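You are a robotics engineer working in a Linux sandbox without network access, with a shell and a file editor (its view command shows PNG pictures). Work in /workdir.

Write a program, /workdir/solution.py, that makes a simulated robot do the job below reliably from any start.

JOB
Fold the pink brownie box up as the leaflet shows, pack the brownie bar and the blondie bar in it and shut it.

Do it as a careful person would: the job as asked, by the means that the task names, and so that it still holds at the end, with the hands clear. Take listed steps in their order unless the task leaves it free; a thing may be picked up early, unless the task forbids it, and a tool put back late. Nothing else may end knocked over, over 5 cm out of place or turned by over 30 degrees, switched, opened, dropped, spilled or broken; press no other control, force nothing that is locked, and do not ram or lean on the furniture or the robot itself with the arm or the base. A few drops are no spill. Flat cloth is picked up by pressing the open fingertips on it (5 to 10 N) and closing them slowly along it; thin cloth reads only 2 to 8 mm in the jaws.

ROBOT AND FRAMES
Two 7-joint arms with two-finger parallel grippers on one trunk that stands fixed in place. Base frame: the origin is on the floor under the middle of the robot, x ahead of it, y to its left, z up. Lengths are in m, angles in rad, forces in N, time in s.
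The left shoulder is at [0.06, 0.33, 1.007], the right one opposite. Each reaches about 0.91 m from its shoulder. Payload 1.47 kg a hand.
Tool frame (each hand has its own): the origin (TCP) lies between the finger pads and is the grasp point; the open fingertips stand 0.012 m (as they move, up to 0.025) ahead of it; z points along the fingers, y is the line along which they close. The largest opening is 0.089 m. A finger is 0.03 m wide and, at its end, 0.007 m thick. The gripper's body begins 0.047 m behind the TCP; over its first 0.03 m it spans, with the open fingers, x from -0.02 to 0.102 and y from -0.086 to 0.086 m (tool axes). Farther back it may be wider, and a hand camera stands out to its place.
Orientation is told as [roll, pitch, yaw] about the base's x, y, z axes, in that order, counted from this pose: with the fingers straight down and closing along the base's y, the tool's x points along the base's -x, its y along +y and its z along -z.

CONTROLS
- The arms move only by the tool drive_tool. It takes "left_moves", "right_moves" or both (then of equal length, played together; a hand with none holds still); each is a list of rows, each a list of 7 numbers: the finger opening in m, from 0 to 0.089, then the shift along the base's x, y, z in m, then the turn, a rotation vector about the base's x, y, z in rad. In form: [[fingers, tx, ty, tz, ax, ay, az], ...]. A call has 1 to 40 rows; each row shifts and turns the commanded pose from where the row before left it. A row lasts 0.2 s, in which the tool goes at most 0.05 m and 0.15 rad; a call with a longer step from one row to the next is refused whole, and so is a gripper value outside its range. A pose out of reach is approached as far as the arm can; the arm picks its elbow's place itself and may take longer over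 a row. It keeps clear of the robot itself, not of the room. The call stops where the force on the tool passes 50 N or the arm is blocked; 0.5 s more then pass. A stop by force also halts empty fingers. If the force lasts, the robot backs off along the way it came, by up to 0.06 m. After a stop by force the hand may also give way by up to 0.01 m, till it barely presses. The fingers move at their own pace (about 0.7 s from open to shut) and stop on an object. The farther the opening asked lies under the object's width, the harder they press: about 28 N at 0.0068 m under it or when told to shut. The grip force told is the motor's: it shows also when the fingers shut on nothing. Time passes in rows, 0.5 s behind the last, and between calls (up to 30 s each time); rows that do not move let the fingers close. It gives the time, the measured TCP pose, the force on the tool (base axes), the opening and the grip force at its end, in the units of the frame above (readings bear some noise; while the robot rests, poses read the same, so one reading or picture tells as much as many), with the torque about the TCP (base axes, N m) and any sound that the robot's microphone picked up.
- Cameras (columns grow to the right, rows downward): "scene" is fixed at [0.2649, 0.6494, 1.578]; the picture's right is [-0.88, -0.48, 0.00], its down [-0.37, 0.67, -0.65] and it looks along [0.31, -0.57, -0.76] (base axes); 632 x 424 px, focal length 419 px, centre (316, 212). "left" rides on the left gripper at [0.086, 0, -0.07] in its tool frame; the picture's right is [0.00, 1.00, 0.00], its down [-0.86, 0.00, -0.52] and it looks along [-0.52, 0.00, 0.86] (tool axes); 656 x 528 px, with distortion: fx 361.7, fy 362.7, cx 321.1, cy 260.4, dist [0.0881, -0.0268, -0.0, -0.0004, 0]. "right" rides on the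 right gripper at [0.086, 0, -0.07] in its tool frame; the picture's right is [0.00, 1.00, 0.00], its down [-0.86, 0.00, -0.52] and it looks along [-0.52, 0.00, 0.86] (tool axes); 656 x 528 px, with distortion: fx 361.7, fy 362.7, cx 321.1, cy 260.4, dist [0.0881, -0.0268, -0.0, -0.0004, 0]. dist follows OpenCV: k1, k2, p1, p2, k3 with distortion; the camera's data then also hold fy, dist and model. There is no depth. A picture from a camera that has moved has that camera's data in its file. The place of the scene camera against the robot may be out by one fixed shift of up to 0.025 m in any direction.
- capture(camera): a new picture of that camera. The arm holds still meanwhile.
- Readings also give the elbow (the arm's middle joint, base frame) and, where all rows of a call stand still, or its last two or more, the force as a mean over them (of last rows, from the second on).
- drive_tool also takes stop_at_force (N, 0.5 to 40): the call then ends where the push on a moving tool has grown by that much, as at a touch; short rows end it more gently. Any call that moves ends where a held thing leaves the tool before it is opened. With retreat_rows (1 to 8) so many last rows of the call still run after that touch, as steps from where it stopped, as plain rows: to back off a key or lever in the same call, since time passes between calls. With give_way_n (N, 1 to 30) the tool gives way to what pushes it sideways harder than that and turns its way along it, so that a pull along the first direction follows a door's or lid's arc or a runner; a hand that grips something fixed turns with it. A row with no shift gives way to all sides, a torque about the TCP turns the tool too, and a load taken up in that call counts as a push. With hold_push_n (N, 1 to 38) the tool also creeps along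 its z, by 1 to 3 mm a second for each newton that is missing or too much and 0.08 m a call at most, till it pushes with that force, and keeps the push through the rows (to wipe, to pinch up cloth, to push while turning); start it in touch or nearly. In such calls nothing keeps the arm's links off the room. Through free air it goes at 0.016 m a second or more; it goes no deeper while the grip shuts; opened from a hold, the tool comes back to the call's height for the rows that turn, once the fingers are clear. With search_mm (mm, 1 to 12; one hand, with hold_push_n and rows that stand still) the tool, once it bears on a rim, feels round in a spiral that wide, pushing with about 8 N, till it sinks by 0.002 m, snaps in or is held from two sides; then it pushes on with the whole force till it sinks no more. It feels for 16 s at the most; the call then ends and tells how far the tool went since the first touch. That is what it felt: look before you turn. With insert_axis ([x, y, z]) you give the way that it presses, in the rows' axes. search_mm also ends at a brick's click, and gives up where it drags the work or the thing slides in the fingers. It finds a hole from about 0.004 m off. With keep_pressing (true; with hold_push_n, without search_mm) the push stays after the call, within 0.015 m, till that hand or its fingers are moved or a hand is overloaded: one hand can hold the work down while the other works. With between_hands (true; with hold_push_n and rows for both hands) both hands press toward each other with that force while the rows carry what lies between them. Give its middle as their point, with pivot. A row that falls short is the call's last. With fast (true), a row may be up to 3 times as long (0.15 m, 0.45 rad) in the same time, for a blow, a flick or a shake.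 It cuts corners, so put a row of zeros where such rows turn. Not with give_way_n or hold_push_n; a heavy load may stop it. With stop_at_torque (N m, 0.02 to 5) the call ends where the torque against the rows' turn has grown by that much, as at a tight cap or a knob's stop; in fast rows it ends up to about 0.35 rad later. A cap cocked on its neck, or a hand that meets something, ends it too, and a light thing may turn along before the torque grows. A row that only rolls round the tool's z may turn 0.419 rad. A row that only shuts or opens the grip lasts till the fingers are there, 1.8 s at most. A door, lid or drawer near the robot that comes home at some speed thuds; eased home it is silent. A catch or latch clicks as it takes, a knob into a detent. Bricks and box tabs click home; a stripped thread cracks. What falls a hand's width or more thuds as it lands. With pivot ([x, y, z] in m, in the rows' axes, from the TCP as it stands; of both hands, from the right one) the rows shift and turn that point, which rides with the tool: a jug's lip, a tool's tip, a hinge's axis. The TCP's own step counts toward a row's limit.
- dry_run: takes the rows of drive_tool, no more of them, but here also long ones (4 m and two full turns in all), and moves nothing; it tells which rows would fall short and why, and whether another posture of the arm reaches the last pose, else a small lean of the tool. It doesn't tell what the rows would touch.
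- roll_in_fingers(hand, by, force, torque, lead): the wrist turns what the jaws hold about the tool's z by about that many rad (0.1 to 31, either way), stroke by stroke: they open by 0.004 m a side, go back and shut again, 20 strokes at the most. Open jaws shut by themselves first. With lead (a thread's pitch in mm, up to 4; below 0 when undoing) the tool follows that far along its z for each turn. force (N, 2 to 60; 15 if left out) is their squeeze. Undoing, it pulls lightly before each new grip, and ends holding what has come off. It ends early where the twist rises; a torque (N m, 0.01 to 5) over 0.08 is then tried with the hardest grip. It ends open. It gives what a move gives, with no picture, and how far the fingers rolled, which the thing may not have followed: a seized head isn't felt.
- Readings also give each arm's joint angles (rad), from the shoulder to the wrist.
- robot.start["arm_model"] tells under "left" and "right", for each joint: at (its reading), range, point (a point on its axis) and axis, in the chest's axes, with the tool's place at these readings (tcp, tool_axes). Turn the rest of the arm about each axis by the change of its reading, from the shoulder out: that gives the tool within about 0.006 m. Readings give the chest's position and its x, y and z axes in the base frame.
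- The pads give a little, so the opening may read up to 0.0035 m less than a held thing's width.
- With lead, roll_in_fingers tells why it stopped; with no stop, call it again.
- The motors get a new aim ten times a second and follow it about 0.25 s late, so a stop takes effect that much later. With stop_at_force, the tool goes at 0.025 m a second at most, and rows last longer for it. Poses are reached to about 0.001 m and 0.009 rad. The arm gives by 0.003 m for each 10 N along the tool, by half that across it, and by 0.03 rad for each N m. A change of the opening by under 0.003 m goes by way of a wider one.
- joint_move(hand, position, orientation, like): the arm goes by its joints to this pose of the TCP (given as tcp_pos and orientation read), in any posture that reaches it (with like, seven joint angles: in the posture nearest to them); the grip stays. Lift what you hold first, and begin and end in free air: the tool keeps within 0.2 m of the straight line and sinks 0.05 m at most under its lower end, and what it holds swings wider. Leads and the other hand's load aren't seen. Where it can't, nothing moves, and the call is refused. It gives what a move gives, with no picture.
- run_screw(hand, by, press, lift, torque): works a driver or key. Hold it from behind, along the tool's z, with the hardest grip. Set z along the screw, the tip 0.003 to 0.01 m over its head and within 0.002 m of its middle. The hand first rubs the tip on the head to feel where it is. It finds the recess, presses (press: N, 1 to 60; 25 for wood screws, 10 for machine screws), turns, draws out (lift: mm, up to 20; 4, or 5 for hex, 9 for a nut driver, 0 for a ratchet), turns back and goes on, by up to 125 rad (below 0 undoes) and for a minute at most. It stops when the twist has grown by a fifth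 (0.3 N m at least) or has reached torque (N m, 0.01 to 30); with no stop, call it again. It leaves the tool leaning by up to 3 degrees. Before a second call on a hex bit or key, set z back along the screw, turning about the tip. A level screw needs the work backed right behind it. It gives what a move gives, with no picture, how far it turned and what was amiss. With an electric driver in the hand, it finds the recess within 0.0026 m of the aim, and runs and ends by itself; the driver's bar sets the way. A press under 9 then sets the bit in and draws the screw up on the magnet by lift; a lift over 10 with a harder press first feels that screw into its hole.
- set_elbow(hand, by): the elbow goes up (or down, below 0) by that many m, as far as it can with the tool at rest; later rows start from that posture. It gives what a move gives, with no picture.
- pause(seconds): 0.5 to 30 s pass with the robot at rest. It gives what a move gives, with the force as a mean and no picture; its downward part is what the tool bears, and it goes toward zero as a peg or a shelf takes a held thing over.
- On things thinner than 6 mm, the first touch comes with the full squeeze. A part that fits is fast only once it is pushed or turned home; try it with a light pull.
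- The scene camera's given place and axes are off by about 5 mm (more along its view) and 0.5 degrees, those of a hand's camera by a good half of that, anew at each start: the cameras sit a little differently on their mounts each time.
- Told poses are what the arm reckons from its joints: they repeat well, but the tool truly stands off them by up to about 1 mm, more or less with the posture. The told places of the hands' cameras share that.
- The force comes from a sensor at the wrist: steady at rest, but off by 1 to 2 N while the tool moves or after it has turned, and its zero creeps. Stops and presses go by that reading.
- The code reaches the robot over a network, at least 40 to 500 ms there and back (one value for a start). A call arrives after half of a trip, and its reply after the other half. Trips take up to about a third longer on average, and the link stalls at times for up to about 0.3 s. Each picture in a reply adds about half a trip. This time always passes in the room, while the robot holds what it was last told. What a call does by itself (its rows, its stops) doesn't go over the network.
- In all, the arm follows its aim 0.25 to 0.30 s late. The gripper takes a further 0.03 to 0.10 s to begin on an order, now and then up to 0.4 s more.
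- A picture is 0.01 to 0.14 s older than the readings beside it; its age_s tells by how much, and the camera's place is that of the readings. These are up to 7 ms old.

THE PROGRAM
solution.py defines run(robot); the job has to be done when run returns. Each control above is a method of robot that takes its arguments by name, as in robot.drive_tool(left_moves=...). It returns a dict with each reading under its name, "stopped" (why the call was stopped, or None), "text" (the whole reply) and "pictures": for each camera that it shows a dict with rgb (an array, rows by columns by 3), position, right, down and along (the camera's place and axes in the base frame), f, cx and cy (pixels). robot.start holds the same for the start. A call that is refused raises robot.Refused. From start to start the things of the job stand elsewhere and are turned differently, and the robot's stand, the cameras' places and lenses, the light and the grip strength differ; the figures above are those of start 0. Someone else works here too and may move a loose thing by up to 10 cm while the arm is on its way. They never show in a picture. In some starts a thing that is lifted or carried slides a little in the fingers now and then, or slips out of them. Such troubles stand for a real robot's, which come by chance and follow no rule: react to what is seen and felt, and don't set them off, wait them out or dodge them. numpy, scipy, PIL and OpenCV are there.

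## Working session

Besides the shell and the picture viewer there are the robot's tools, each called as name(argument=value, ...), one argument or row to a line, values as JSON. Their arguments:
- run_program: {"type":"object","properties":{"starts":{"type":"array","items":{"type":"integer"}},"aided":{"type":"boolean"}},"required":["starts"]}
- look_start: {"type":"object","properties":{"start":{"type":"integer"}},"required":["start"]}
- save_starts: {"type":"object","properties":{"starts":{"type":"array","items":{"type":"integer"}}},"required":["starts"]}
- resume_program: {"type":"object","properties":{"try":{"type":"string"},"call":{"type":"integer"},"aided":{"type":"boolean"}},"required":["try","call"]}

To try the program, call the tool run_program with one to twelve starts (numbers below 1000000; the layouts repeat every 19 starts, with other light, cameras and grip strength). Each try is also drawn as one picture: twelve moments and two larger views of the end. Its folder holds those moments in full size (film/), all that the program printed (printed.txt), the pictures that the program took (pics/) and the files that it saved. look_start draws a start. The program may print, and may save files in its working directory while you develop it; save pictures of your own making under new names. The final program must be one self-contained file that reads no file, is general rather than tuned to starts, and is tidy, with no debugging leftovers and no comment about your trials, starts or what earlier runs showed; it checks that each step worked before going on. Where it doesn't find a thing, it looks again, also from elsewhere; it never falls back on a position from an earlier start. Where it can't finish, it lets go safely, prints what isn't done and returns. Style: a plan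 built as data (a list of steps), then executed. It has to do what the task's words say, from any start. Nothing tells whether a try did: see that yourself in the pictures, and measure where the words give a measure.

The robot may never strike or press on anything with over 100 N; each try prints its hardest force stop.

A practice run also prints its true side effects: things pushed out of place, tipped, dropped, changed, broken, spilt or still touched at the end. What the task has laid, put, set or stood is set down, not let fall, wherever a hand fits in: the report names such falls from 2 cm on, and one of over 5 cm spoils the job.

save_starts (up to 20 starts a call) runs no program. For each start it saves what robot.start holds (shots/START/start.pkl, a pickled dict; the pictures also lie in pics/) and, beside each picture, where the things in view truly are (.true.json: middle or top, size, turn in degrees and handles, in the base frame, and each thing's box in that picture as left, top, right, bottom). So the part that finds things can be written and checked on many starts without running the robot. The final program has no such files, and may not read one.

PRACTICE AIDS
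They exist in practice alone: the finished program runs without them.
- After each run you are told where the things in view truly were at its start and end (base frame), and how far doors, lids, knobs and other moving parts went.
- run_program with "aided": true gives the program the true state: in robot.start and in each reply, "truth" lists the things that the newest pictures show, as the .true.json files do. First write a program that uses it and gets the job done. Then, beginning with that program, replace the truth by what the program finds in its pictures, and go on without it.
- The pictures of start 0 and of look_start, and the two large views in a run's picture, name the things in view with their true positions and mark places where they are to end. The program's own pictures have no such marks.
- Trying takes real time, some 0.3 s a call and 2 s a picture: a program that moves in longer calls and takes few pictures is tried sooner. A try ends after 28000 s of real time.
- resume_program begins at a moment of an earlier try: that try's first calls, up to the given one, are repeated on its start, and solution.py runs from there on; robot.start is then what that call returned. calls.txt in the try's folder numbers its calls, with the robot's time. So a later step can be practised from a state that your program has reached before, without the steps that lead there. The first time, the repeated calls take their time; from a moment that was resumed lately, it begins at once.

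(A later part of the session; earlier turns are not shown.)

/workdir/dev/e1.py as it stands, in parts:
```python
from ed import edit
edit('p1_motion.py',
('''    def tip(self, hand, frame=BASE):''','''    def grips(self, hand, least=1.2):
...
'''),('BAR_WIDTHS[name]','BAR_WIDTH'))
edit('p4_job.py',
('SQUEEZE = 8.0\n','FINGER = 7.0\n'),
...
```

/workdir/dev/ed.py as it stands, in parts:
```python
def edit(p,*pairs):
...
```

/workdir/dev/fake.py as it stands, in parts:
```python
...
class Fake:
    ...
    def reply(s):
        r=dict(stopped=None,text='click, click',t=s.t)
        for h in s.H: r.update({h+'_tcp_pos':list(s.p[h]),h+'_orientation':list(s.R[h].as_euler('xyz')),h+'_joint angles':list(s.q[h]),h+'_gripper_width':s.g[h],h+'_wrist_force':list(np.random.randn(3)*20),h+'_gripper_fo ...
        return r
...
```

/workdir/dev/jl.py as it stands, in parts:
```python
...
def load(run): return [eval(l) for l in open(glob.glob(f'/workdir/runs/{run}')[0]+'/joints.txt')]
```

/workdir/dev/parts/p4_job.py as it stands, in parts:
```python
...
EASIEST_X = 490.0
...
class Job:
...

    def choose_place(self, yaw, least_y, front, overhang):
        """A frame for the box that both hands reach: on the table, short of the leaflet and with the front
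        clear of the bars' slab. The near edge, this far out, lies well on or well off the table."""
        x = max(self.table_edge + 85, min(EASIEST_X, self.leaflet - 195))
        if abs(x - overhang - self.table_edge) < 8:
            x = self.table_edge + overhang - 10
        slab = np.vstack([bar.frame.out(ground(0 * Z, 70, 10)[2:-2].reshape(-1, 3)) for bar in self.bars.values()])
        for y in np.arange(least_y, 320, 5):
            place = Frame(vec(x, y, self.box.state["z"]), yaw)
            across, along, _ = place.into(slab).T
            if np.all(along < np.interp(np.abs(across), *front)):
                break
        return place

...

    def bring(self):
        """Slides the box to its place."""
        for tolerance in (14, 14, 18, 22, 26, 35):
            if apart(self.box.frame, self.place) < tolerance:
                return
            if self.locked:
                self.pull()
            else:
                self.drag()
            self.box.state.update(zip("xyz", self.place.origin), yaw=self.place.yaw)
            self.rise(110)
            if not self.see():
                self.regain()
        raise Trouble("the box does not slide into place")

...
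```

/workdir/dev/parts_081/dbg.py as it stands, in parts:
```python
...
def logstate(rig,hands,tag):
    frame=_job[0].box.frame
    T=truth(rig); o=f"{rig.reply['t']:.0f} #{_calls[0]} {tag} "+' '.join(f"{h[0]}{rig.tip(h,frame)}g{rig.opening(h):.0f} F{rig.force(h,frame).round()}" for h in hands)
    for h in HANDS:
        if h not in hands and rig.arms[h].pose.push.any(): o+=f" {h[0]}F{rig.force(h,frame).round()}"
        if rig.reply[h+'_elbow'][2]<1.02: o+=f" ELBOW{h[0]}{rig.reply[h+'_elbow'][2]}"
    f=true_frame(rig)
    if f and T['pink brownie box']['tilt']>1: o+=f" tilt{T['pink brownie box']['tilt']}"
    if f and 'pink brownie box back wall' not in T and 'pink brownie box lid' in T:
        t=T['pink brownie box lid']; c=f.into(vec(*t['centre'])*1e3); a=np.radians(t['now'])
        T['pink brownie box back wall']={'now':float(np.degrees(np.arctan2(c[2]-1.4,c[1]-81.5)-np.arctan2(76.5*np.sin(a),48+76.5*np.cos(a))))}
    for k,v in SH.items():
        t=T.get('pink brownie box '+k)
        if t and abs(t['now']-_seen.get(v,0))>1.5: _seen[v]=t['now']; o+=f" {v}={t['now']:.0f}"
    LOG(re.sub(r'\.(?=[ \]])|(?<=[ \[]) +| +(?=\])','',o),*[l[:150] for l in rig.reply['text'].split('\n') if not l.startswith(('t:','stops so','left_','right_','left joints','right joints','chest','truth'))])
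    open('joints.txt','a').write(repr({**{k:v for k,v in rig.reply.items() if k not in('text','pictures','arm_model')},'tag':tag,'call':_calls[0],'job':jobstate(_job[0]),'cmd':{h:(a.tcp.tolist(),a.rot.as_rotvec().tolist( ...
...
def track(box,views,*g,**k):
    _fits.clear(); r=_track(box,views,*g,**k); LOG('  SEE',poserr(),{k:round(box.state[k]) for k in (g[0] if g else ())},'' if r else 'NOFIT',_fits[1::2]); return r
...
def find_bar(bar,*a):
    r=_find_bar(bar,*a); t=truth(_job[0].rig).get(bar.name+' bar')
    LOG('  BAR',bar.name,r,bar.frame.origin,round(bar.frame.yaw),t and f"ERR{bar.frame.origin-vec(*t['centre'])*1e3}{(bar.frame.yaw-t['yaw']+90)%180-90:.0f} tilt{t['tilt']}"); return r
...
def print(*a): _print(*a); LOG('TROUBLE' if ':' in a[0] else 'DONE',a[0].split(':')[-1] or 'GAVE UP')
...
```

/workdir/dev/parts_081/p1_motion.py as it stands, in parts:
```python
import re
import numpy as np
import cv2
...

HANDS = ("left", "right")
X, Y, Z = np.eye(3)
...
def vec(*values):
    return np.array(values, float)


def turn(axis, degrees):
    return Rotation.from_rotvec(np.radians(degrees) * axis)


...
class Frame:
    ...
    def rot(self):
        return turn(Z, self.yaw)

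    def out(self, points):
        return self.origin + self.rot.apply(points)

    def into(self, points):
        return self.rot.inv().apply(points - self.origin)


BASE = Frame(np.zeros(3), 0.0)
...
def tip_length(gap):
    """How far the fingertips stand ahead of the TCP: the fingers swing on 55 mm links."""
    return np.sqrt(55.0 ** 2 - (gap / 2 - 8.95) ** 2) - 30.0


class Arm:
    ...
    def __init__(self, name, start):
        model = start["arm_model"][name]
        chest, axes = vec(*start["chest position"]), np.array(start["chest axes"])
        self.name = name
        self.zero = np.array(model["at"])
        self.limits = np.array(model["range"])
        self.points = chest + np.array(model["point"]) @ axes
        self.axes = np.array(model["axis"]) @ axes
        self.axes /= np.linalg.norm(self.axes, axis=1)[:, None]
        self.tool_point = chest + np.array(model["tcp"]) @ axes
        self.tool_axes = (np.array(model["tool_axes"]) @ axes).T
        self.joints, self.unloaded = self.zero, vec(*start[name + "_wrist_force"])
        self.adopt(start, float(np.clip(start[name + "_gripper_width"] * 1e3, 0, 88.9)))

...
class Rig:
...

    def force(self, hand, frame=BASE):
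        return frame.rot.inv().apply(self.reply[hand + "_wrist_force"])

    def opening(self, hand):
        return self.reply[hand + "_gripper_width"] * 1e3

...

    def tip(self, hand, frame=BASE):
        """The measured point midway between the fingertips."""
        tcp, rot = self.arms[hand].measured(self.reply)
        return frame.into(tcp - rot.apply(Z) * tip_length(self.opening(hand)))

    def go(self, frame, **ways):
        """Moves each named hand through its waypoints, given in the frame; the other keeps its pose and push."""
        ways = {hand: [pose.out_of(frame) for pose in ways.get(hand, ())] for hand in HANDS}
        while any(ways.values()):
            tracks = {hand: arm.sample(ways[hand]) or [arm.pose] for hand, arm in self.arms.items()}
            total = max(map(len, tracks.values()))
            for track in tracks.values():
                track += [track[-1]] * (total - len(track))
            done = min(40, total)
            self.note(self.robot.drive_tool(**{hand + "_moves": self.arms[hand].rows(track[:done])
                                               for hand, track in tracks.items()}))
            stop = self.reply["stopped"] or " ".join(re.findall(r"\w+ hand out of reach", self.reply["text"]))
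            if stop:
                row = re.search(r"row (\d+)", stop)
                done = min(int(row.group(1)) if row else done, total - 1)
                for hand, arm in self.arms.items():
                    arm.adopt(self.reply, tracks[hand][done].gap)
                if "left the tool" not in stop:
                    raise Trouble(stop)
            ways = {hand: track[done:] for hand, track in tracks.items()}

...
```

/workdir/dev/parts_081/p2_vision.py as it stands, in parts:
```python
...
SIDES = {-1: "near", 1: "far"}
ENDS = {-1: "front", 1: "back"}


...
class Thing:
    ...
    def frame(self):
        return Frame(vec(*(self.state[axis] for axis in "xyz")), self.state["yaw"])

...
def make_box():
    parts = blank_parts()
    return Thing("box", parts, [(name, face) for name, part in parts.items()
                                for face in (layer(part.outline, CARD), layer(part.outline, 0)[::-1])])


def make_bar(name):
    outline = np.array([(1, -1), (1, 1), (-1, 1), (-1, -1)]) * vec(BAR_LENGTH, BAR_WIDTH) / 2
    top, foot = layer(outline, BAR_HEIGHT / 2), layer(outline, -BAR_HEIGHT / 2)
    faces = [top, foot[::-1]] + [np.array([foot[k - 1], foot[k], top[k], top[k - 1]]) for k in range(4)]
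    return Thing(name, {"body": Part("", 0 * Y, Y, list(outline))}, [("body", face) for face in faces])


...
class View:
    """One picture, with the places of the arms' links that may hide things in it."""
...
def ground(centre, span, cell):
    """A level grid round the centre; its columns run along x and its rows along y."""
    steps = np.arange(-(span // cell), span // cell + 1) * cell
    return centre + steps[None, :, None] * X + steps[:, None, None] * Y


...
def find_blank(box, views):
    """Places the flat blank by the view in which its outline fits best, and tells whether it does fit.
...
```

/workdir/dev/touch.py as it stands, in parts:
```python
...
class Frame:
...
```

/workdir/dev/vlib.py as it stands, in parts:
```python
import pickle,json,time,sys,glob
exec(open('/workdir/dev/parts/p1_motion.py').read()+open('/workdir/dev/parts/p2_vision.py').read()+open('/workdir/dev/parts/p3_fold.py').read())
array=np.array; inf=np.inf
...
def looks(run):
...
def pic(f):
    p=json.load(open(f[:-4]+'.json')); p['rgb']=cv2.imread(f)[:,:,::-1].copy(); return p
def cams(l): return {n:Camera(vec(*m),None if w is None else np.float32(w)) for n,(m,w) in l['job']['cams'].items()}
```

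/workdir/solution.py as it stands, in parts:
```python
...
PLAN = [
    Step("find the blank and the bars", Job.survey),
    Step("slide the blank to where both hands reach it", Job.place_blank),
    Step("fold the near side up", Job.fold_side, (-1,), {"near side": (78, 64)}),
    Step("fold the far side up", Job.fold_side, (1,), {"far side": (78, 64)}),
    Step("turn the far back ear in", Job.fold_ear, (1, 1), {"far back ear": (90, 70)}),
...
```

```bash
cd /workdir/dev; cat clear.py | cut -c1-260 | head -30; awk '/STEP 11 /,/STEP 13/' ../runs/078_start85/log.txt | cut -c1-130
```

```text
import numpy as np
from scipy.spatial import cKDTree
def _box(x0,x1,y0,y1,z0,z1,s=6):
    g=np.stack(np.meshgrid(*[np.linspace(a,b,max(2,int((b-a)/s)+2)) for a,b in((x0,x1),(y0,y1),(z0,z1))],indexing='ij'),-1)
    m=np.ones(g.shape[:3],bool); m[1:-1,1:-1,1:-1]=0; return g[m]
def _cyl(r,z0,z1,s=8):
    a,z=np.meshgrid(np.linspace(0,2*np.pi,int(2*np.pi*r/s)),np.arange(z0,z1,s)); return np.c_[r*np.cos(a.ravel()),r*np.sin(a.ravel()),z.ravel()]
# hand frame: upright, yaw 0, origin at the closed tip; camera toward -x
BODY=np.vstack([_box(-22,22,-52,52,71,85),_box(-32,32,-52,52,85,98),_box(-40,40,-52,52,98,130),_box(-112,-80,-21,21,91,130),_box(-90,-30,-7,7,120,170),_box(30,65,-23,23,110,158),_cyl(40,130,280)])
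def hand(pose):
    g=pose.gap/2; L=np.sqrt(55**2-(g-8.95)**2)-30
    f=np.vstack([_box(-15,15,g,g+7,0,12,4),_box(-15,15,g,g+11,12,38,4),_box(-15,15,g,g+25,38,52),_box(-18,18,g,g+42,52,80)])
    return pose.tip+pose.rot.apply(np.vstack([f,f*[1,-1,1],BODY+[0,0,L-24.3]]))
def gap(a,b):
    A,B=hand(a),hand(b); d,i=cKDTree(A).query(B); k=d.argmin(); return round(d[k]),B[k].round()
STEP 11 fold the near wing up
290 #151 make_way r[-0.1 -0 80.9]g0 F[-0 1 0]
292 #152 make_way l[-104.8 234.9 69.7]g30 F[-0 -3 -0]
295 #153 hold r[35 190.2 76]g0 F[0 1 -1]
  SEE at[488.8 151.4 784.2]-1.8 {}  [(226, 232), (226, 232)]
298 #156 hold r[35.4 190 2.7]g0 F[-4 -7 26]
299 #157 pry l[-105.4 234.6 8.7]g30 F[-0 -3 -0] rF[2 2 24]
304 #158 stroke l[-79.2 234.8 31.9]g33 F[-13 -2 8] r[35.4 189.8 2.9]g0 F[6 0 24]
306 #159 stroke l[-104.4 234.4 21.1]g30 F[-0 -3 -0] r[35.4 189.8 2.8]g0 F[1 1 23]
  SEE at[487.6 151.9 784.2]-2.1 {'near wing': 21}  [(122, 126), (122, 126)]
311 #162 stroke l[-57.5 234.8 32.4]g31 F[-5 -4 2] r[35.6 189.5 2.9]g0 F[3 -0 23]
314 #163 crease l[-87.6 235 60.6]g30 F[0 -3 -0] rF[3 -0 23]
  SEE at[488.3 152.  784.2]-1.9 {'near wing': 43}  [(168, 169), (168, 169), (168, 169), (168, 169)]
STEP 12 fold the far wing up
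318 #166 make_way r[-0.8 88.8 79.9]g0 F[0 1 -1]
322 #167 make_way l[105.2 235.5 71.4]g30 F[-0 -3 -0]
323 #168 hold r[-8.1 183.8 75.1]g0 F[1 1 -2]
  SEE at[489.1 150.8 784.2]-1.9 {}  [(224, 240), (224, 240)]
327 #171 hold r[-10.7 184.7 2.7]g0 F[-3 -5 26]
328 #172 pry l[104.3 234.9 7.8]g30 F[1 -3 -0] rF[-0 -0 25]
333 #173 stroke l[77.3 235.6 33.6]g33 F[12 -2 8] r[-11.4 185.1 2.7]g0 F[-5 -0 25]
335 #174 stroke l[103.8 235.2 20.4]g30 F[0 -3 -0] r[-11.5 185.2 2.9]g0 F[-1 -0 25]
  SEE at[491.3 151.7 784.2]-1.0 {'far wing': 24}  [(125, 130), (125, 130)]
340 #177 stroke l[57 235.1 32.1]g31 F[4 -3 0] r[-10.6 184.4 2.8]g0 F[-4 -1 25]
342 #178 crease l[86.4 234.8 60.4]g30 F[-0 -3 -0] rF[-2 1 24]
  SEE at[491.2 151.8 784.2]-1.1 {'far wing': 46}  [(168, 169), (168, 169), (179, 180), (179, 180)]
STEP 13 fold the flap up
```

```bash
cd /workdir/dev; python3 - <<'E'
from ed import edit
edit('p4_job.py',
 (('    def choose_place(','    def bring('),'''    def choose_place(self, yaw, spots, front, overhang):
        """A frame for the box at the first of the spots where its front is clear of the bars' slab, shifted to lie
        on the table and short of the leaflet. The near edge, this far out, lies well on or well off the table."""
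        slab = np.vstack([bar.frame.out(ground(0 * Z, 70, 10)[2:-2].reshape(-1, 3)) for bar in self.bars.values()])
        for x, y in spots:
            x = max(self.table_edge + 85, min(x, self.leaflet - 195))
            if abs(x - overhang - self.table_edge) < 8:
                x = self.table_edge + overhang - 10
            place = Frame(vec(x, y, self.box.state["z"]), yaw)
            across, along, _ = place.into(slab).T
            if np.all(along < np.interp(np.abs(across), *front)):
                break
        return place

    def place_blank(self):
        spots = [(EASIEST_X, y) for y in range(150, 320, 5)]
        self.place = self.choose_place(-8, spots, ((85, 135, 150), (-205, -160, 300)), 118)
        self.bring()

    def place_tray(self):
        """The farther to the left the tray has to stand, the nearer it is put, so that the right hand reaches the lid."""
        spots = [(EASIEST_X - np.clip(y - 130, 0, 40), y) for y in range(100, 320, 5)]
        self.place = self.choose_place(-2, spots, ((95, 150, 170), (-105, -60, 300)), 102)
        self.bring()

'''))
E
export OMP_NUM_THREADS=1 OPENBLAS_NUM_THREADS=1; python3 reach.py '[9,23,78]' q; python3 -c "
import pickle; print(pickle.load(open('/workdir/shots/0/start.pkl','rb'))['arm_model']['left']['range'])"; sh all.sh x; echo; sh all.sh p; cat final.sh
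```

```text
9 398 [[484.0, 250.0], [470.0, 150.0]] 
   l [-0.24 -0.7  -0.81  1.59 -0.5   0.38 -2.76] [1.17 0.59 0.51 2.91 0.59 1.6  2.25] 1224
   r [-0.65 -0.33 -0.07  0.9  -0.67  0.19 -2.74] [ 0.81  1.22  1.31  2.49  0.13  1.45 -0.47] 1067
23 394 [[490.0, 245.0], [475.0, 145.0]] 
   l [-0.39 -0.52 -0.79  1.56 -0.48  0.37 -2.56] [1.15 0.59 0.67 2.89 0.59 1.48 2.24] 1222
   r [-0.59 -0.31 -0.51  0.91 -0.65  0.19 -2.72] [ 1.03  1.2   1.24  2.35  0.22  1.42 -0.5 ] 1070
78 397 [[490.0, 270.0], [450.0, 175.0]] 
   l [-0.4  -0.6  -0.75  1.64 -0.41  0.38 -2.69] [1.15 0.58 0.71 2.94 0.57 1.51 2.2 ] 1224
   r [-0.58 -0.52 -0.81  0.8  -0.67  0.23 -2.73] [ 1.42  1.26  1.3   2.31  0.12  1.49 -0.41] 1054
[[-3.05433, 3.05433], [-2.02458, 2.05949], [-3.05433, 3.05433], [-0.05236, 3.15905], [-3.05433, 3.05433], [-1.65806, 3.10669], [-3.05433, 3.05433]]
6 400  8front:rj7=13
11 400  0urvey:lj7=7
12 399  8front:rj7=15

0 525  17r_lid:rj7=14 18t_lid:rj7=9
1 530  18t_lid:rj7=9
2 522  18t_lid:rj7=10
3 537  17r_lid:rj7=12 18t_lid:rj7=9
6 530  18t_lid:rj7=11
7 536  17r_lid:rj7=15 18t_lid:rj7=5
11 538  0urvey:lj7=7 18t_lid:rj7=9
12 529  18t_lid:rj7=6
14 534  18t_lid:rj7=15
15 540  18t_lid:rj7=9
16 535  18t_lid:rj7=9
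17 546  18t_lid:rj7=15
18 531  18t_lid:rj7=9
cd /workdir/dev; cat parts/p[0-8]*.py | grep -v 'misses.debug' > ../solution.py; python3 -c "import ast;ast.parse(open('/workdir/solution.py').read())"; wc -l ../solution.py
```

```bash
cd /workdir/dev; python3 - <<'E'
from ed import edit
edit('p1_motion.py',
 (('import re\n','HANDS = ('),'''"""Folds the pink brownie box, packs the brownie bar and the blondie bar in it and shuts it.

PLAN, at the end, lists the steps in the leaflet's order. A hinged model of the blank is fitted to the hand cameras'
pictures; it tells where the box is and, after each step, whether the fold has held. Units: mm, degrees, newtons.
"""
import re
from collections import defaultdict
from contextlib import suppress
from dataclasses import dataclass, field, replace

import cv2
import numpy as np
from scipy.spatial.transform import Rotation

'''))
E
sh final.sh; python3 - <<'E'
import ast,re,collections
s=open('/workdir/solution.py').read(); t=ast.parse(s)
names=set()
for n in ast.walk(t):
    if isinstance(n,(ast.FunctionDef,ast.ClassDef)): names.add(n.name)
    if isinstance(n,ast.Name) and isinstance(n.ctx,ast.Store): names.add(n.id)
    if isinstance(n,ast.Attribute) and isinstance(n.ctx,ast.Store): names.add(n.attr)
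print([n for n in names if len(re.findall(r'\b'+n+r'\b',s))<2])
for f in ast.walk(t):
    if isinstance(f,ast.FunctionDef):
        st={n.id for n in ast.walk(f) if isinstance(n,ast.Name) and isinstance(n.ctx,ast.Store)}|{a.arg for a in f.args.args}; ld={n.id for n in ast.walk(f) if isinstance(n,ast.Name) and isinstance(n.ctx,ast.Load)}
        if st-ld-{'_','self'}: print(f.name,st-ld-{'_','self'})
print(max(map(len,s.split('\n'))), re.findall(r'.*(?:truth|debug|open\(|pitch|"roll").*',s), re.findall(r'.*\.(?:force|tip)\(.*,.*',s))
E
```

```text
1378 ../solution.py
['limits', 'ENDS']
150 ['        self.state = dict.fromkeys(["x", "y", "z", "yaw", "pitch", "roll", *parts], 0.0)', '        attitude = Rotation.from_euler("xyz", [state["roll"], state["pitch"], state["yaw"]], degrees=True)', 'def cupping_pose(angle, x, force=0, pitch=30):', '    rot = turn(Y, 16) * turn(X, pitch)'] ['        free, height = self.rig.force("right")[2], self.rig.pose("right", bar.frame).tip[2]', '            if self.rig.force("right")[2] > free + 4 or not self.holds(bar, grip):']
```

```bash
cd /workdir/dev; python3 - <<'E'
from ed import edit
edit('p1_motion.py',
 ('        self.limits = np.array(model["range"])\n',''),
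 ('''    def force(self, hand, frame=BASE):
        return frame.rot.inv().apply(self.reply[hand + "_wrist_force"])''','''    def force(self, hand):
        return vec(*self.reply[hand + "_wrist_force"])'''),
 ('def tip(self, hand, frame=BASE):','def tip(self, hand):'),
 ('return frame.into(tcp - rot.apply(Z) * tip_length(self.opening(hand)))','return tcp - rot.apply(Z) * tip_length(self.opening(hand))'),
 ('''given in the frame; the other keeps its pose and push."""''','''given in the frame; the other keeps its pose and push.
        Card that slips off a finger also ends a call, as a thing that has left the tool; the move then goes on."""'''))
edit('p2_vision.py',
 ('ENDS = {-1: "front", 1: "back"}\n',''),
 ('"yaw", "pitch", "roll", *parts]','"yaw", *parts]'),
 ('''        attitude = Rotation.from_euler("xyz", [state["roll"], state["pitch"], state["yaw"]], degrees=True)
        placed = {"": (attitude.as_matrix(),''','''        placed = {"": (turn(Z, state["yaw"]).as_matrix(),'''))
E
sed -i 's/rig.tip(h,frame)/frame.into(rig.tip(h))/; s/rig.force(h,frame)/frame.rot.inv().apply(rig.force(h))/g' parts/dbg.py; grep -n "limits\|ENDS" *.py | cut -c1-80 | head -3
python3 - <<'E'
from vlib import *
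l=[l for l in looks('081_start86') if l['tag']=='see'][-1]
for val in (0,128,255,(200,120,130)):
    C=cams(l); V=[]
    for c,f in l['files'].items():
        p=pic(f); p['rgb'][:]=val; p['rgb']=np.clip(p['rgb']+np.random.randn(*p['rgb'].shape)*3,0,255).astype('u1'); V.append(View(C[c],p,l['links']))
    b=make_box(); b.state.update(l['job']['box']); bar=make_bar('brownie'); bar.state.update(l['job']['bars']['brownie'])
    print(val,track(b,V,{'lid':90}),find_bar(bar,V,320),find_blank(b,V))
E
sh all.sh x; sh final.sh
```

```text
0 False False False
128 False False False
255 False False False
(200, 120, 130) False False False
6 400  8front:rj7=13
11 400  0urvey:lj7=7
12 399  8front:rj7=15
1376 ../solution.py
```

run_program(
  starts=[89,90,91,92,93,94,95,97,99,123,124,126],
)

```text
start 89: the program ran to its end; ended at 494 s after 273 calls; force stops 0; side effects: none; picture: runs/082_start89/film.png
truly, at the start (base frame, m): pink brownie box middle [0.618, 0.133, 0.785], turned -11.0 degrees; brownie bar middle [0.768, -0.073, 0.8], turned 156.0 degrees; pink brownie box inside top [0.619, 0.135, 0.787], turned -11.0 degrees; blondie bar middle [0.73, -0.155, 0.8], turned 156.0 degrees; pink brownie box left side middle [0.52, 0.153, 0.785], turned to -0.0 degrees (shut 90.0, open 0.0); pink brownie box left front ear middle [0.499, 0.047, 0.785], turned to -0.0 degrees (shut 90.0, open 0.0); pink brownie box left back ear middle [0.54, 0.256, 0.785], turned to 0.0 degrees (shut 90.0, open 0.0); pink brownie box front wall middle [0.598, 0.029, 0.785], turned to -0.0 degrees (shut 90.0, open 0.0); pink brownie box left lid wing middle [0.57, 0.356, 0.785], turned to 0.0 degrees (shut 90.0, open 0.0); pink brownie box wall top middle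 [0.593, 0.003, 0.785], turned to -0.0 degrees (shut 90.0, open 0.0); pink brownie box back wall middle [0.639, 0.237, 0.785], turned to -0.0 degrees (shut 90.0, open 0.0); pink brownie box inner wall middle [0.587, -0.024, 0.785], turned to 0.0 degrees (shut 90.0, open 0.0)
truly, at the end (base frame, m): pink brownie box middle [0.543, 0.092, 0.785], turned -2.0 degrees; pink brownie box inside top [0.543, 0.094, 0.787], turned -2.0 degrees; pink brownie box wall top middle [0.54, 0.014, 0.833], turned to 88.7 degrees (shut 90.0, open 0.0); pink brownie box front wall middle [0.539, 0.01, 0.809], turned to 89.4 degrees (shut 90.0, open 0.0); pink brownie box left front ear middle [0.492, 0.016, 0.809], turned to 89.6 degrees (shut 90.0, open 0.0); pink brownie box lid flap middle [0.54, 0.021, 0.811], turned to 90.1 degrees (shut 90.0, open 0.0); pink brownie box inner wall middle [0.54, 0.018, 0.81], turned to 90.5 degrees (shut 90.0, open 0.0); pink brownie box lid middle [0.543, 0.097, 0.832], turned to 90.5 degrees (shut 90.0, open 0.0); pink brownie box left lid wing middle [0.47, 0.097, 0.813], turned to 87.7 degrees (shut 90.0, open 0.0); pink brownie box left side middle [0.466, 0.095, 0.809], turned to 89.2 degrees (shut 90.0, open 0.0); pink brownie box right lid wing middle [0.616, 0.091, 0.813], turned to 87.7 degrees (shut 90.0, open 0.0); pink brownie box right side middle [0.62, 0.089, 0.809], turned to 89.3 degrees (shut 90.0, open 0.0); pink brownie box back wall middle [0.546, 0.174, 0.809], turned to 90.6 degrees (shut 90.0, open 0.0); serving slab middle [0.749, -0.114, 0.787], turned 156.0 degrees
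truly, parts that move: pink brownie box left side turns from 90 (shut) to 0 (open) degrees: -0 at the start, -0 to 134.6 on the way, 89.2 at the end; pink brownie box left front ear turns from 90 (shut) to 0 (open) degrees: -0 at the start, -0.8 to 159.6 on the way, 89.6 at the end; pink brownie box left back ear turns from 90 (shut) to 0 (open) degrees: 0 at the start, -0.8 to 160 on the way, 91.1 at the end; pink brownie box front wall turns from 90 (shut) to 0 (open) degrees: -0 at the start, -0.1 to 90.6 on the way, 89.4 at the end; pink brownie box left lid wing turns from 90 (shut) to 0 (open) degrees: 0 at the start, 0 to 105.7 on the way, 87.7 at the end; pink brownie box wall top turns from 90 (shut) to 0 (open) degrees: -0 at the start, -0 to 98 on the way, 88.7 at the end; pink brownie box back wall turns from 90 (shut) to 0 (open) degrees: -0 at the start, -0.1 to 90.6 on the way, 90.6 at the end; pink brownie box inner wall turns from 90 (shut) to 0 (open) degrees: 0 at the start, 0 to 111.8 on the way, 90.5 at the end
The box is folded, packed and shut.

start 90: the program ran to its end; ended at 571 s after 289 calls; force stops 0; side effects: none; picture: runs/082_start90/film.png
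truly, at the start (base frame, m): pink brownie box middle [0.543, 0.181, 0.785], turned 39.0 degrees; brownie bar middle [0.497, -0.109, 0.8], turned -81.0 degrees; pink brownie box inside top [0.542, 0.182, 0.787], turned 39.0 degrees; blondie bar middle [0.586, -0.095, 0.8], turned -81.0 degrees; serving slab middle [0.541, -0.102, 0.787], turned -81.0 degrees; pink brownie box left front ear middle [0.533, 0.034, 0.785], turned to -0.0 degrees (shut 90.0, open 0.0); pink brownie box left back ear middle [0.399, 0.199, 0.785], turned to 0.0 degrees (shut 90.0, open 0.0); pink brownie box left side middle [0.465, 0.117, 0.785], turned to 0.0 degrees (shut 90.0, open 0.0); pink brownie box left lid wing middle [0.341, 0.286, 0.785], turned to 0.0 degrees (shut 90.0, open 0.0); pink brownie box back wall middle [0.476, 0.263, 0.785], turned to -0.0 degrees (shut 90.0, open 0.0); pink brownie box inner wall middle [0.644, 0.057, 0.785], turned to -0.0 degrees (shut 90.0, open 0.0); pink brownie box wall top middle [0.627, 0.078, 0.785], turned to -0.0 degrees (shut 90.0, open 0.0); pink brownie box lid middle [0.413, 0.341, 0.785], turned to -0.0 degrees (shut 90.0, open 0.0); pink brownie box front wall middle [0.61, 0.099, 0.785], turned to -0.0 degrees (shut 90.0, open 0.0); pink brownie box lid flap middle [0.352, 0.415, 0.785], turned to 0.0 degrees (shut 90.0, open 0.0); pink brownie box right back ear middle [0.555, 0.326, 0.785], turned to 0.0 degrees (shut 90.0, open 0.0)
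truly, at the end (base frame, m): pink brownie box middle [0.496, 0.094, 0.785], turned -2.0 degrees; pink brownie box inside top [0.496, 0.095, 0.787], turned -2.0 degrees; pink brownie box wall top middle [0.493, 0.015, 0.833], turned to 92.8 degrees (shut 90.0, open 0.0); pink brownie box front wall middle [0.493, 0.012, 0.809], turned to 89.4 degrees (shut 90.0, open 0.0); pink brownie box left front ear middle [0.446, 0.017, 0.809], turned to 89.6 degrees (shut 90.0, open 0.0); pink brownie box inner wall middle [0.493, 0.019, 0.809], turned to 86.3 degrees (shut 90.0, open 0.0); pink brownie box lid flap middle [0.494, 0.022, 0.809], turned to 89.9 degrees (shut 90.0, open 0.0); pink brownie box lid middle [0.497, 0.098, 0.831], turned to 91.0 degrees (shut 90.0, open 0.0); pink brownie box left lid wing middle [0.424, 0.099, 0.812], turned to 87.7 degrees (shut 90.0, open 0.0); serving slab middle [0.541, -0.102, 0.787], turned -81.0 degrees; pink brownie box left side middle [0.42, 0.097, 0.809], turned to 89.5 degrees (shut 90.0, open 0.0); pink brownie box right lid wing middle [0.569, 0.093, 0.812], turned to 87.7 degrees (shut 90.0, open 0.0); pink brownie box right side middle [0.573, 0.091, 0.809], turned to 89.5 degrees (shut 90.0, open 0.0); pink brownie box back wall middle [0.5, 0.175, 0.809], turned to 90.6 degrees (shut 90.0, open 0.0); leaflet middle [0.894, 0.092, 0.916], turned -108.0 degrees
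truly, parts that move: pink brownie box left front ear turns from 90 (shut) to 0 (open) degrees: -0 at the start, -0.2 to 160.3 on the way, 89.6 at the end; pink brownie box left back ear turns from 90 (shut) to 0 (open) degrees: 0 at the start, -0.1 to 159.6 on the way, 91.3 at the end; pink brownie box left side turns from 90 (shut) to 0 (open) degrees: 0 at the start, 0 to 134.2 on the way, 89.5 at the end; pink brownie box left lid wing turns from 90 (shut) to 0 (open) degrees: 0 at the start, 0 to 105.9 on the way, 87.7 at the end; pink brownie box back wall turns from 90 (shut) to 0 (open) degrees: -0 at the start, -0.1 to 90.6 on the way, 90.6 at the end; pink brownie box inner wall turns from 90 (shut) to 0 (open) degrees: -0 at the start, -0 to 107.5 on the way, 86.3 at the end; pink brownie box wall top turns from 90 (shut) to 0 (open) degrees: -0 at the start, -0 to 97.5 on the way, 92.8 at the end; pink brownie box lid turns from 90 (shut) to 0 (open) degrees: -0 at the start, -0.9 to 91 on the way, 91 at the end
The box is folded, packed and shut.

start 91: the program ran to its end; ended at 552 s after 271 calls; force stops 0; side effects: none; picture: runs/082_start91/film.png
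truly, at the start (base frame, m): pink brownie box middle [0.448, 0.229, 0.785], turned -36.0 degrees; brownie bar middle [0.442, -0.091, 0.8], turned -97.0 degrees; pink brownie box inside top [0.449, 0.23, 0.787], turned -36.0 degrees; blondie bar middle [0.532, -0.102, 0.8], turned -97.0 degrees; serving slab middle [0.487, -0.096, 0.787], turned -97.0 degrees; pink brownie box left side middle [0.366, 0.288, 0.785], turned to -0.0 degrees (shut 90.0, open 0.0); pink brownie box left front ear middle [0.304, 0.201, 0.785], turned to -0.0 degrees (shut 90.0, open 0.0); pink brownie box left back ear middle [0.428, 0.373, 0.785], turned to 0.0 degrees (shut 90.0, open 0.0); pink brownie box front wall middle [0.386, 0.143, 0.785], turned to -0.0 degrees (shut 90.0, open 0.0); pink brownie box back wall middle [0.51, 0.315, 0.785], turned to -0.0 degrees (shut 90.0, open 0.0); pink brownie box inner wall middle [0.354, 0.099, 0.785], turned to 0.0 degrees (shut 90.0, open 0.0); pink brownie box right front ear middle [0.466, 0.083, 0.785], turned to -0.0 degrees (shut 90.0, open 0.0); pink brownie box wall top middle [0.37, 0.121, 0.785], turned to -0.0 degrees (shut 90.0, open 0.0); pink brownie box right side middle [0.53, 0.17, 0.785], turned to -0.0 degrees (shut 90.0, open 0.0); pink brownie box left lid wing middle [0.497, 0.452, 0.785], turned to 0.0 degrees (shut 90.0, open 0.0); pink brownie box right back ear middle [0.591, 0.255, 0.785], turned to 0.0 degrees (shut 90.0, open 0.0)
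truly, at the end (base frame, m): pink brownie box middle [0.498, 0.097, 0.785], turned -2.0 degrees; pink brownie box inside top [0.498, 0.098, 0.787], turned -2.0 degrees; pink brownie box wall top middle [0.495, 0.018, 0.833], turned to 88.6 degrees (shut 90.0, open 0.0); pink brownie box front wall middle [0.495, 0.015, 0.809], turned to 89.4 degrees (shut 90.0, open 0.0); pink brownie box lid flap middle [0.496, 0.025, 0.811], turned to 90.3 degrees (shut 90.0, open 0.0); pink brownie box inner wall middle [0.495, 0.022, 0.81], turned to 90.5 degrees (shut 90.0, open 0.0); pink brownie box left front ear middle [0.448, 0.02, 0.809], turned to 89.6 degrees (shut 90.0, open 0.0); pink brownie box lid middle [0.498, 0.101, 0.832], turned to 90.4 degrees (shut 90.0, open 0.0); serving slab middle [0.487, -0.096, 0.787], turned -97.0 degrees; pink brownie box left lid wing middle [0.426, 0.101, 0.813], turned to 87.7 degrees (shut 90.0, open 0.0); pink brownie box left side middle [0.422, 0.1, 0.809], turned to 89.3 degrees (shut 90.0, open 0.0); pink brownie box right lid wing middle [0.571, 0.096, 0.813], turned to 87.7 degrees (shut 90.0, open 0.0); pink brownie box right side middle [0.575, 0.094, 0.809], turned to 89.3 degrees (shut 90.0, open 0.0); pink brownie box back wall middle [0.502, 0.178, 0.809], turned to 90.6 degrees (shut 90.0, open 0.0); leaflet middle [0.796, 0.17, 0.916], turned -106.0 degrees
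truly, parts that move: pink brownie box left side turns from 90 (shut) to 0 (open) degrees: -0 at the start, -0 to 134.5 on the way, 89.3 at the end; pink brownie box left front ear turns from 90 (shut) to 0 (open) degrees: -0 at the start, -0.7 to 154.8 on the way, 89.6 at the end; pink brownie box left back ear turns from 90 (shut) to 0 (open) degrees: 0 at the start, -0.7 to 159.2 on the way, 90.8 at the end; pink brownie box front wall turns from 90 (shut) to 0 (open) degrees: -0 at the start, -0.1 to 90.6 on the way, 89.4 at the end; pink brownie box back wall turns from 90 (shut) to 0 (open) degrees: -0 at the start, -0.1 to 90.6 on the way, 90.6 at the end; pink brownie box inner wall turns from 90 (shut) to 0 (open) degrees: 0 at the start, 0 to 110.6 on the way, 90.5 at the end; pink brownie box right front ear turns from 90 (shut) to 0 (open) degrees: -0 at the start, -0.2 to 162.7 on the way, 89.6 at the end; pink brownie box wall top turns from 90 (shut) to 0 (open) degrees: -0 at the start, -0 to 98.1 on the way, 88.6 at the end
The box is folded, packed and shut.

start 92: the program ran to its end; ended at 523 s after 286 calls; force stops 0; side effects: none; picture: runs/082_start92/film.png
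truly, at the start (base frame, m): pink brownie box middle [0.573, 0.157, 0.785], turned -19.0 degrees; brownie bar middle [0.472, -0.169, 0.8], turned -88.0 degrees; pink brownie box inside top [0.574, 0.159, 0.787], turned -19.0 degrees; blondie bar middle [0.562, -0.166, 0.8], turned -88.0 degrees; pink brownie box left side middle [0.478, 0.191, 0.785], turned to -0.0 degrees (shut 90.0, open 0.0); pink brownie box left front ear middle [0.443, 0.089, 0.785], turned to -0.0 degrees (shut 90.0, open 0.0); pink brownie box left back ear middle [0.513, 0.29, 0.785], turned to 0.0 degrees (shut 90.0, open 0.0); pink brownie box front wall middle [0.538, 0.058, 0.785], turned to -0.0 degrees (shut 90.0, open 0.0); pink brownie box wall top middle [0.529, 0.032, 0.785], turned to -0.0 degrees (shut 90.0, open 0.0); pink brownie box inner wall middle [0.52, 0.006, 0.785], turned to 0.0 degrees (shut 90.0, open 0.0); pink brownie box back wall middle [0.608, 0.257, 0.785], turned to -0.0 degrees (shut 90.0, open 0.0); serving slab middle [0.517, -0.167, 0.787], turned -88.0 degrees; pink brownie box right side middle [0.668, 0.124, 0.785], turned to -0.0 degrees (shut 90.0, open 0.0); pink brownie box left lid wing middle [0.557, 0.385, 0.785], turned to 0.0 degrees (shut 90.0, open 0.0); pink brownie box right front ear middle [0.632, 0.023, 0.785], turned to -0.0 degrees (shut 90.0, open 0.0); pink brownie box right back ear middle [0.703, 0.223, 0.785], turned to 0.0 degrees (shut 90.0, open 0.0)
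truly, at the end (base frame, m): pink brownie box middle [0.498, 0.092, 0.785], turned -2.0 degrees; pink brownie box inside top [0.498, 0.094, 0.787], turned -2.0 degrees; pink brownie box wall top middle [0.496, 0.014, 0.833], turned to 92.2 degrees (shut 90.0, open 0.0); pink brownie box front wall middle [0.495, 0.01, 0.809], turned to 89.4 degrees (shut 90.0, open 0.0); pink brownie box left front ear middle [0.448, 0.015, 0.809], turned to 89.6 degrees (shut 90.0, open 0.0); pink brownie box inner wall middle [0.496, 0.017, 0.809], turned to 87.0 degrees (shut 90.0, open 0.0); pink brownie box lid flap middle [0.496, 0.021, 0.808], turned to 90.2 degrees (shut 90.0, open 0.0); pink brownie box lid middle [0.498, 0.097, 0.83], turned to 91.4 degrees (shut 90.0, open 0.0); pink brownie box left lid wing middle [0.425, 0.096, 0.812], turned to 87.7 degrees (shut 90.0, open 0.0); pink brownie box left side middle [0.421, 0.094, 0.809], turned to 89.4 degrees (shut 90.0, open 0.0); pink brownie box right lid wing middle [0.571, 0.092, 0.812], turned to 87.7 degrees (shut 90.0, open 0.0); serving slab middle [0.517, -0.167, 0.787], turned -88.0 degrees; pink brownie box right side middle [0.575, 0.09, 0.809], turned to 89.4 degrees (shut 90.0, open 0.0); pink brownie box back wall middle [0.5, 0.173, 0.809], turned to 90.6 degrees (shut 90.0, open 0.0); leaflet middle [0.817, 0.109, 0.916], turned -98.0 degrees
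truly, parts that move: pink brownie box left side turns from 90 (shut) to 0 (open) degrees: -0 at the start, -0 to 134.6 on the way, 89.4 at the end; pink brownie box left front ear turns from 90 (shut) to 0 (open) degrees: -0 at the start, -0.9 to 159.9 on the way, 89.6 at the end; pink brownie box left back ear turns from 90 (shut) to 0 (open) degrees: 0 at the start, -0.8 to 161.7 on the way, 92.2 at the end; pink brownie box front wall turns from 90 (shut) to 0 (open) degrees: -0 at the start, -0 to 90.6 on the way, 89.4 at the end; pink brownie box wall top turns from 90 (shut) to 0 (open) degrees: -0 at the start, -0 to 98.4 on the way, 92.2 at the end; pink brownie box inner wall turns from 90 (shut) to 0 (open) degrees: 0 at the start, 0 to 109.6 on the way, 87 at the end; pink brownie box back wall turns from 90 (shut) to 0 (open) degrees: -0 at the start, -0.1 to 90.6 on the way, 90.6 at the end; pink brownie box right side turns from 90 (shut) to 0 (open) degrees: -0 at the start, -0 to 134.6 on the way, 89.4 at the end
The box is folded, packed and shut.

start 93: the program ran to its end; ended at 530 s after 297 calls; force stops 0; side effects: none; picture: runs/082_start93/film.png
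truly, at the start (base frame, m): pink brownie box middle [0.543, 0.204, 0.785], turned -24.0 degrees; brownie bar middle [0.728, -0.108, 0.8], turned 84.0 degrees; pink brownie box inside top [0.543, 0.206, 0.787], turned -24.0 degrees; blondie bar middle [0.638, -0.099, 0.8], turned 84.0 degrees; pink brownie box left front ear middle [0.408, 0.146, 0.785], turned to -0.0 degrees (shut 90.0, open 0.0); pink brownie box left side middle [0.451, 0.245, 0.785], turned to -0.0 degrees (shut 90.0, open 0.0); pink brownie box inner wall middle [0.478, 0.058, 0.785], turned to 0.0 degrees (shut 90.0, open 0.0); pink brownie box front wall middle [0.5, 0.107, 0.785], turned to -0.0 degrees (shut 90.0, open 0.0); pink brownie box wall top middle [0.489, 0.082, 0.785], turned to -0.0 degrees (shut 90.0, open 0.0); pink brownie box left back ear middle [0.493, 0.341, 0.785], turned to 0.0 degrees (shut 90.0, open 0.0); pink brownie box back wall middle [0.585, 0.301, 0.785], turned to -0.0 degrees (shut 90.0, open 0.0); pink brownie box right front ear middle [0.592, 0.066, 0.785], turned to -0.0 degrees (shut 90.0, open 0.0); serving slab middle [0.683, -0.103, 0.787], turned 84.0 degrees; pink brownie box right side middle [0.635, 0.164, 0.785], turned to -0.0 degrees (shut 90.0, open 0.0)
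truly, at the end (base frame, m): pink brownie box middle [0.498, 0.096, 0.785], turned -2.0 degrees; pink brownie box inside top [0.498, 0.098, 0.787], turned -2.0 degrees; pink brownie box wall top middle [0.495, 0.017, 0.833], turned to 89.2 degrees (shut 90.0, open 0.0); pink brownie box front wall middle [0.495, 0.014, 0.809], turned to 89.4 degrees (shut 90.0, open 0.0); pink brownie box left front ear middle [0.447, 0.019, 0.809], turned to 89.6 degrees (shut 90.0, open 0.0); pink brownie box lid flap middle [0.495, 0.024, 0.811], turned to 89.8 degrees (shut 90.0, open 0.0); pink brownie box inner wall middle [0.495, 0.021, 0.809], turned to 89.9 degrees (shut 90.0, open 0.0); pink brownie box lid middle [0.498, 0.1, 0.832], turned to 90.5 degrees (shut 90.0, open 0.0); pink brownie box left lid wing middle [0.425, 0.1, 0.813], turned to 87.7 degrees (shut 90.0, open 0.0); pink brownie box left side middle [0.421, 0.098, 0.809], turned to 89.2 degrees (shut 90.0, open 0.0); pink brownie box right lid wing middle [0.57, 0.095, 0.813], turned to 87.7 degrees (shut 90.0, open 0.0); pink brownie box right side middle [0.574, 0.094, 0.809], turned to 89.3 degrees (shut 90.0, open 0.0); pink brownie box back wall middle [0.5, 0.177, 0.809], turned to 90.5 degrees (shut 90.0, open 0.0); serving slab middle [0.683, -0.103, 0.787], turned 84.0 degrees
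truly, parts that move: pink brownie box left front ear turns from 90 (shut) to 0 (open) degrees: -0 at the start, -2.7 to 155.8 on the way, 89.6 at the end; pink brownie box left side turns from 90 (shut) to 0 (open) degrees: -0 at the start, -0 to 135.8 on the way, 89.2 at the end; pink brownie box inner wall turns from 90 (shut) to 0 (open) degrees: 0 at the start, 0 to 108.9 on the way, 89.9 at the end; pink brownie box front wall turns from 90 (shut) to 0 (open) degrees: -0 at the start, -0.1 to 90.6 on the way, 89.4 at the end; pink brownie box wall top turns from 90 (shut) to 0 (open) degrees: -0 at the start, -0 to 98.2 on the way, 89.2 at the end; pink brownie box left back ear turns from 90 (shut) to 0 (open) degrees: 0 at the start, -2.7 to 158.8 on the way, 90.4 at the end; pink brownie box back wall turns from 90 (shut) to 0 (open) degrees: -0 at the start, -0.1 to 90.6 on the way, 90.5 at the end; pink brownie box right front ear turns from 90 (shut) to 0 (open) degrees: -0 at the start, -0 to 159.5 on the way, 89.6 at the end
The box is folded, packed and shut.

start 94: the program ran to its end; ended at 609 s after 279 calls; force stops 0; side effects: none; picture: runs/082_start94/film.png
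truly, at the start (base frame, m): pink brownie box middle [0.546, 0.149, 0.785], turned -28.0 degrees; brownie bar middle [0.582, -0.11, 0.8], turned -81.0 degrees; pink brownie box inside top [0.547, 0.151, 0.787], turned -28.0 degrees; blondie bar middle [0.671, -0.097, 0.8], turned -81.0 degrees; pink brownie box left side middle [0.457, 0.196, 0.785], turned to -0.0 degrees (shut 90.0, open 0.0); pink brownie box left front ear middle [0.407, 0.101, 0.785], turned to -0.0 degrees (shut 90.0, open 0.0); pink brownie box left back ear middle [0.507, 0.289, 0.785], turned to 0.0 degrees (shut 90.0, open 0.0); pink brownie box front wall middle [0.497, 0.056, 0.785], turned to -0.0 degrees (shut 90.0, open 0.0); pink brownie box back wall middle [0.596, 0.243, 0.785], turned to -0.0 degrees (shut 90.0, open 0.0); pink brownie box wall top middle [0.484, 0.031, 0.785], turned to -0.0 degrees (shut 90.0, open 0.0); pink brownie box inner wall middle [0.471, 0.008, 0.785], turned to 0.0 degrees (shut 90.0, open 0.0); pink brownie box left lid wing middle [0.564, 0.377, 0.785], turned to 0.0 degrees (shut 90.0, open 0.0); serving slab middle [0.627, -0.104, 0.787], turned -81.0 degrees; pink brownie box right front ear middle [0.585, 0.007, 0.785], turned to -0.0 degrees (shut 90.0, open 0.0); pink brownie box right side middle [0.635, 0.102, 0.785], turned to -0.0 degrees (shut 90.0, open 0.0); pink brownie box lid middle [0.643, 0.332, 0.785], turned to 0.0 degrees (shut 90.0, open 0.0)
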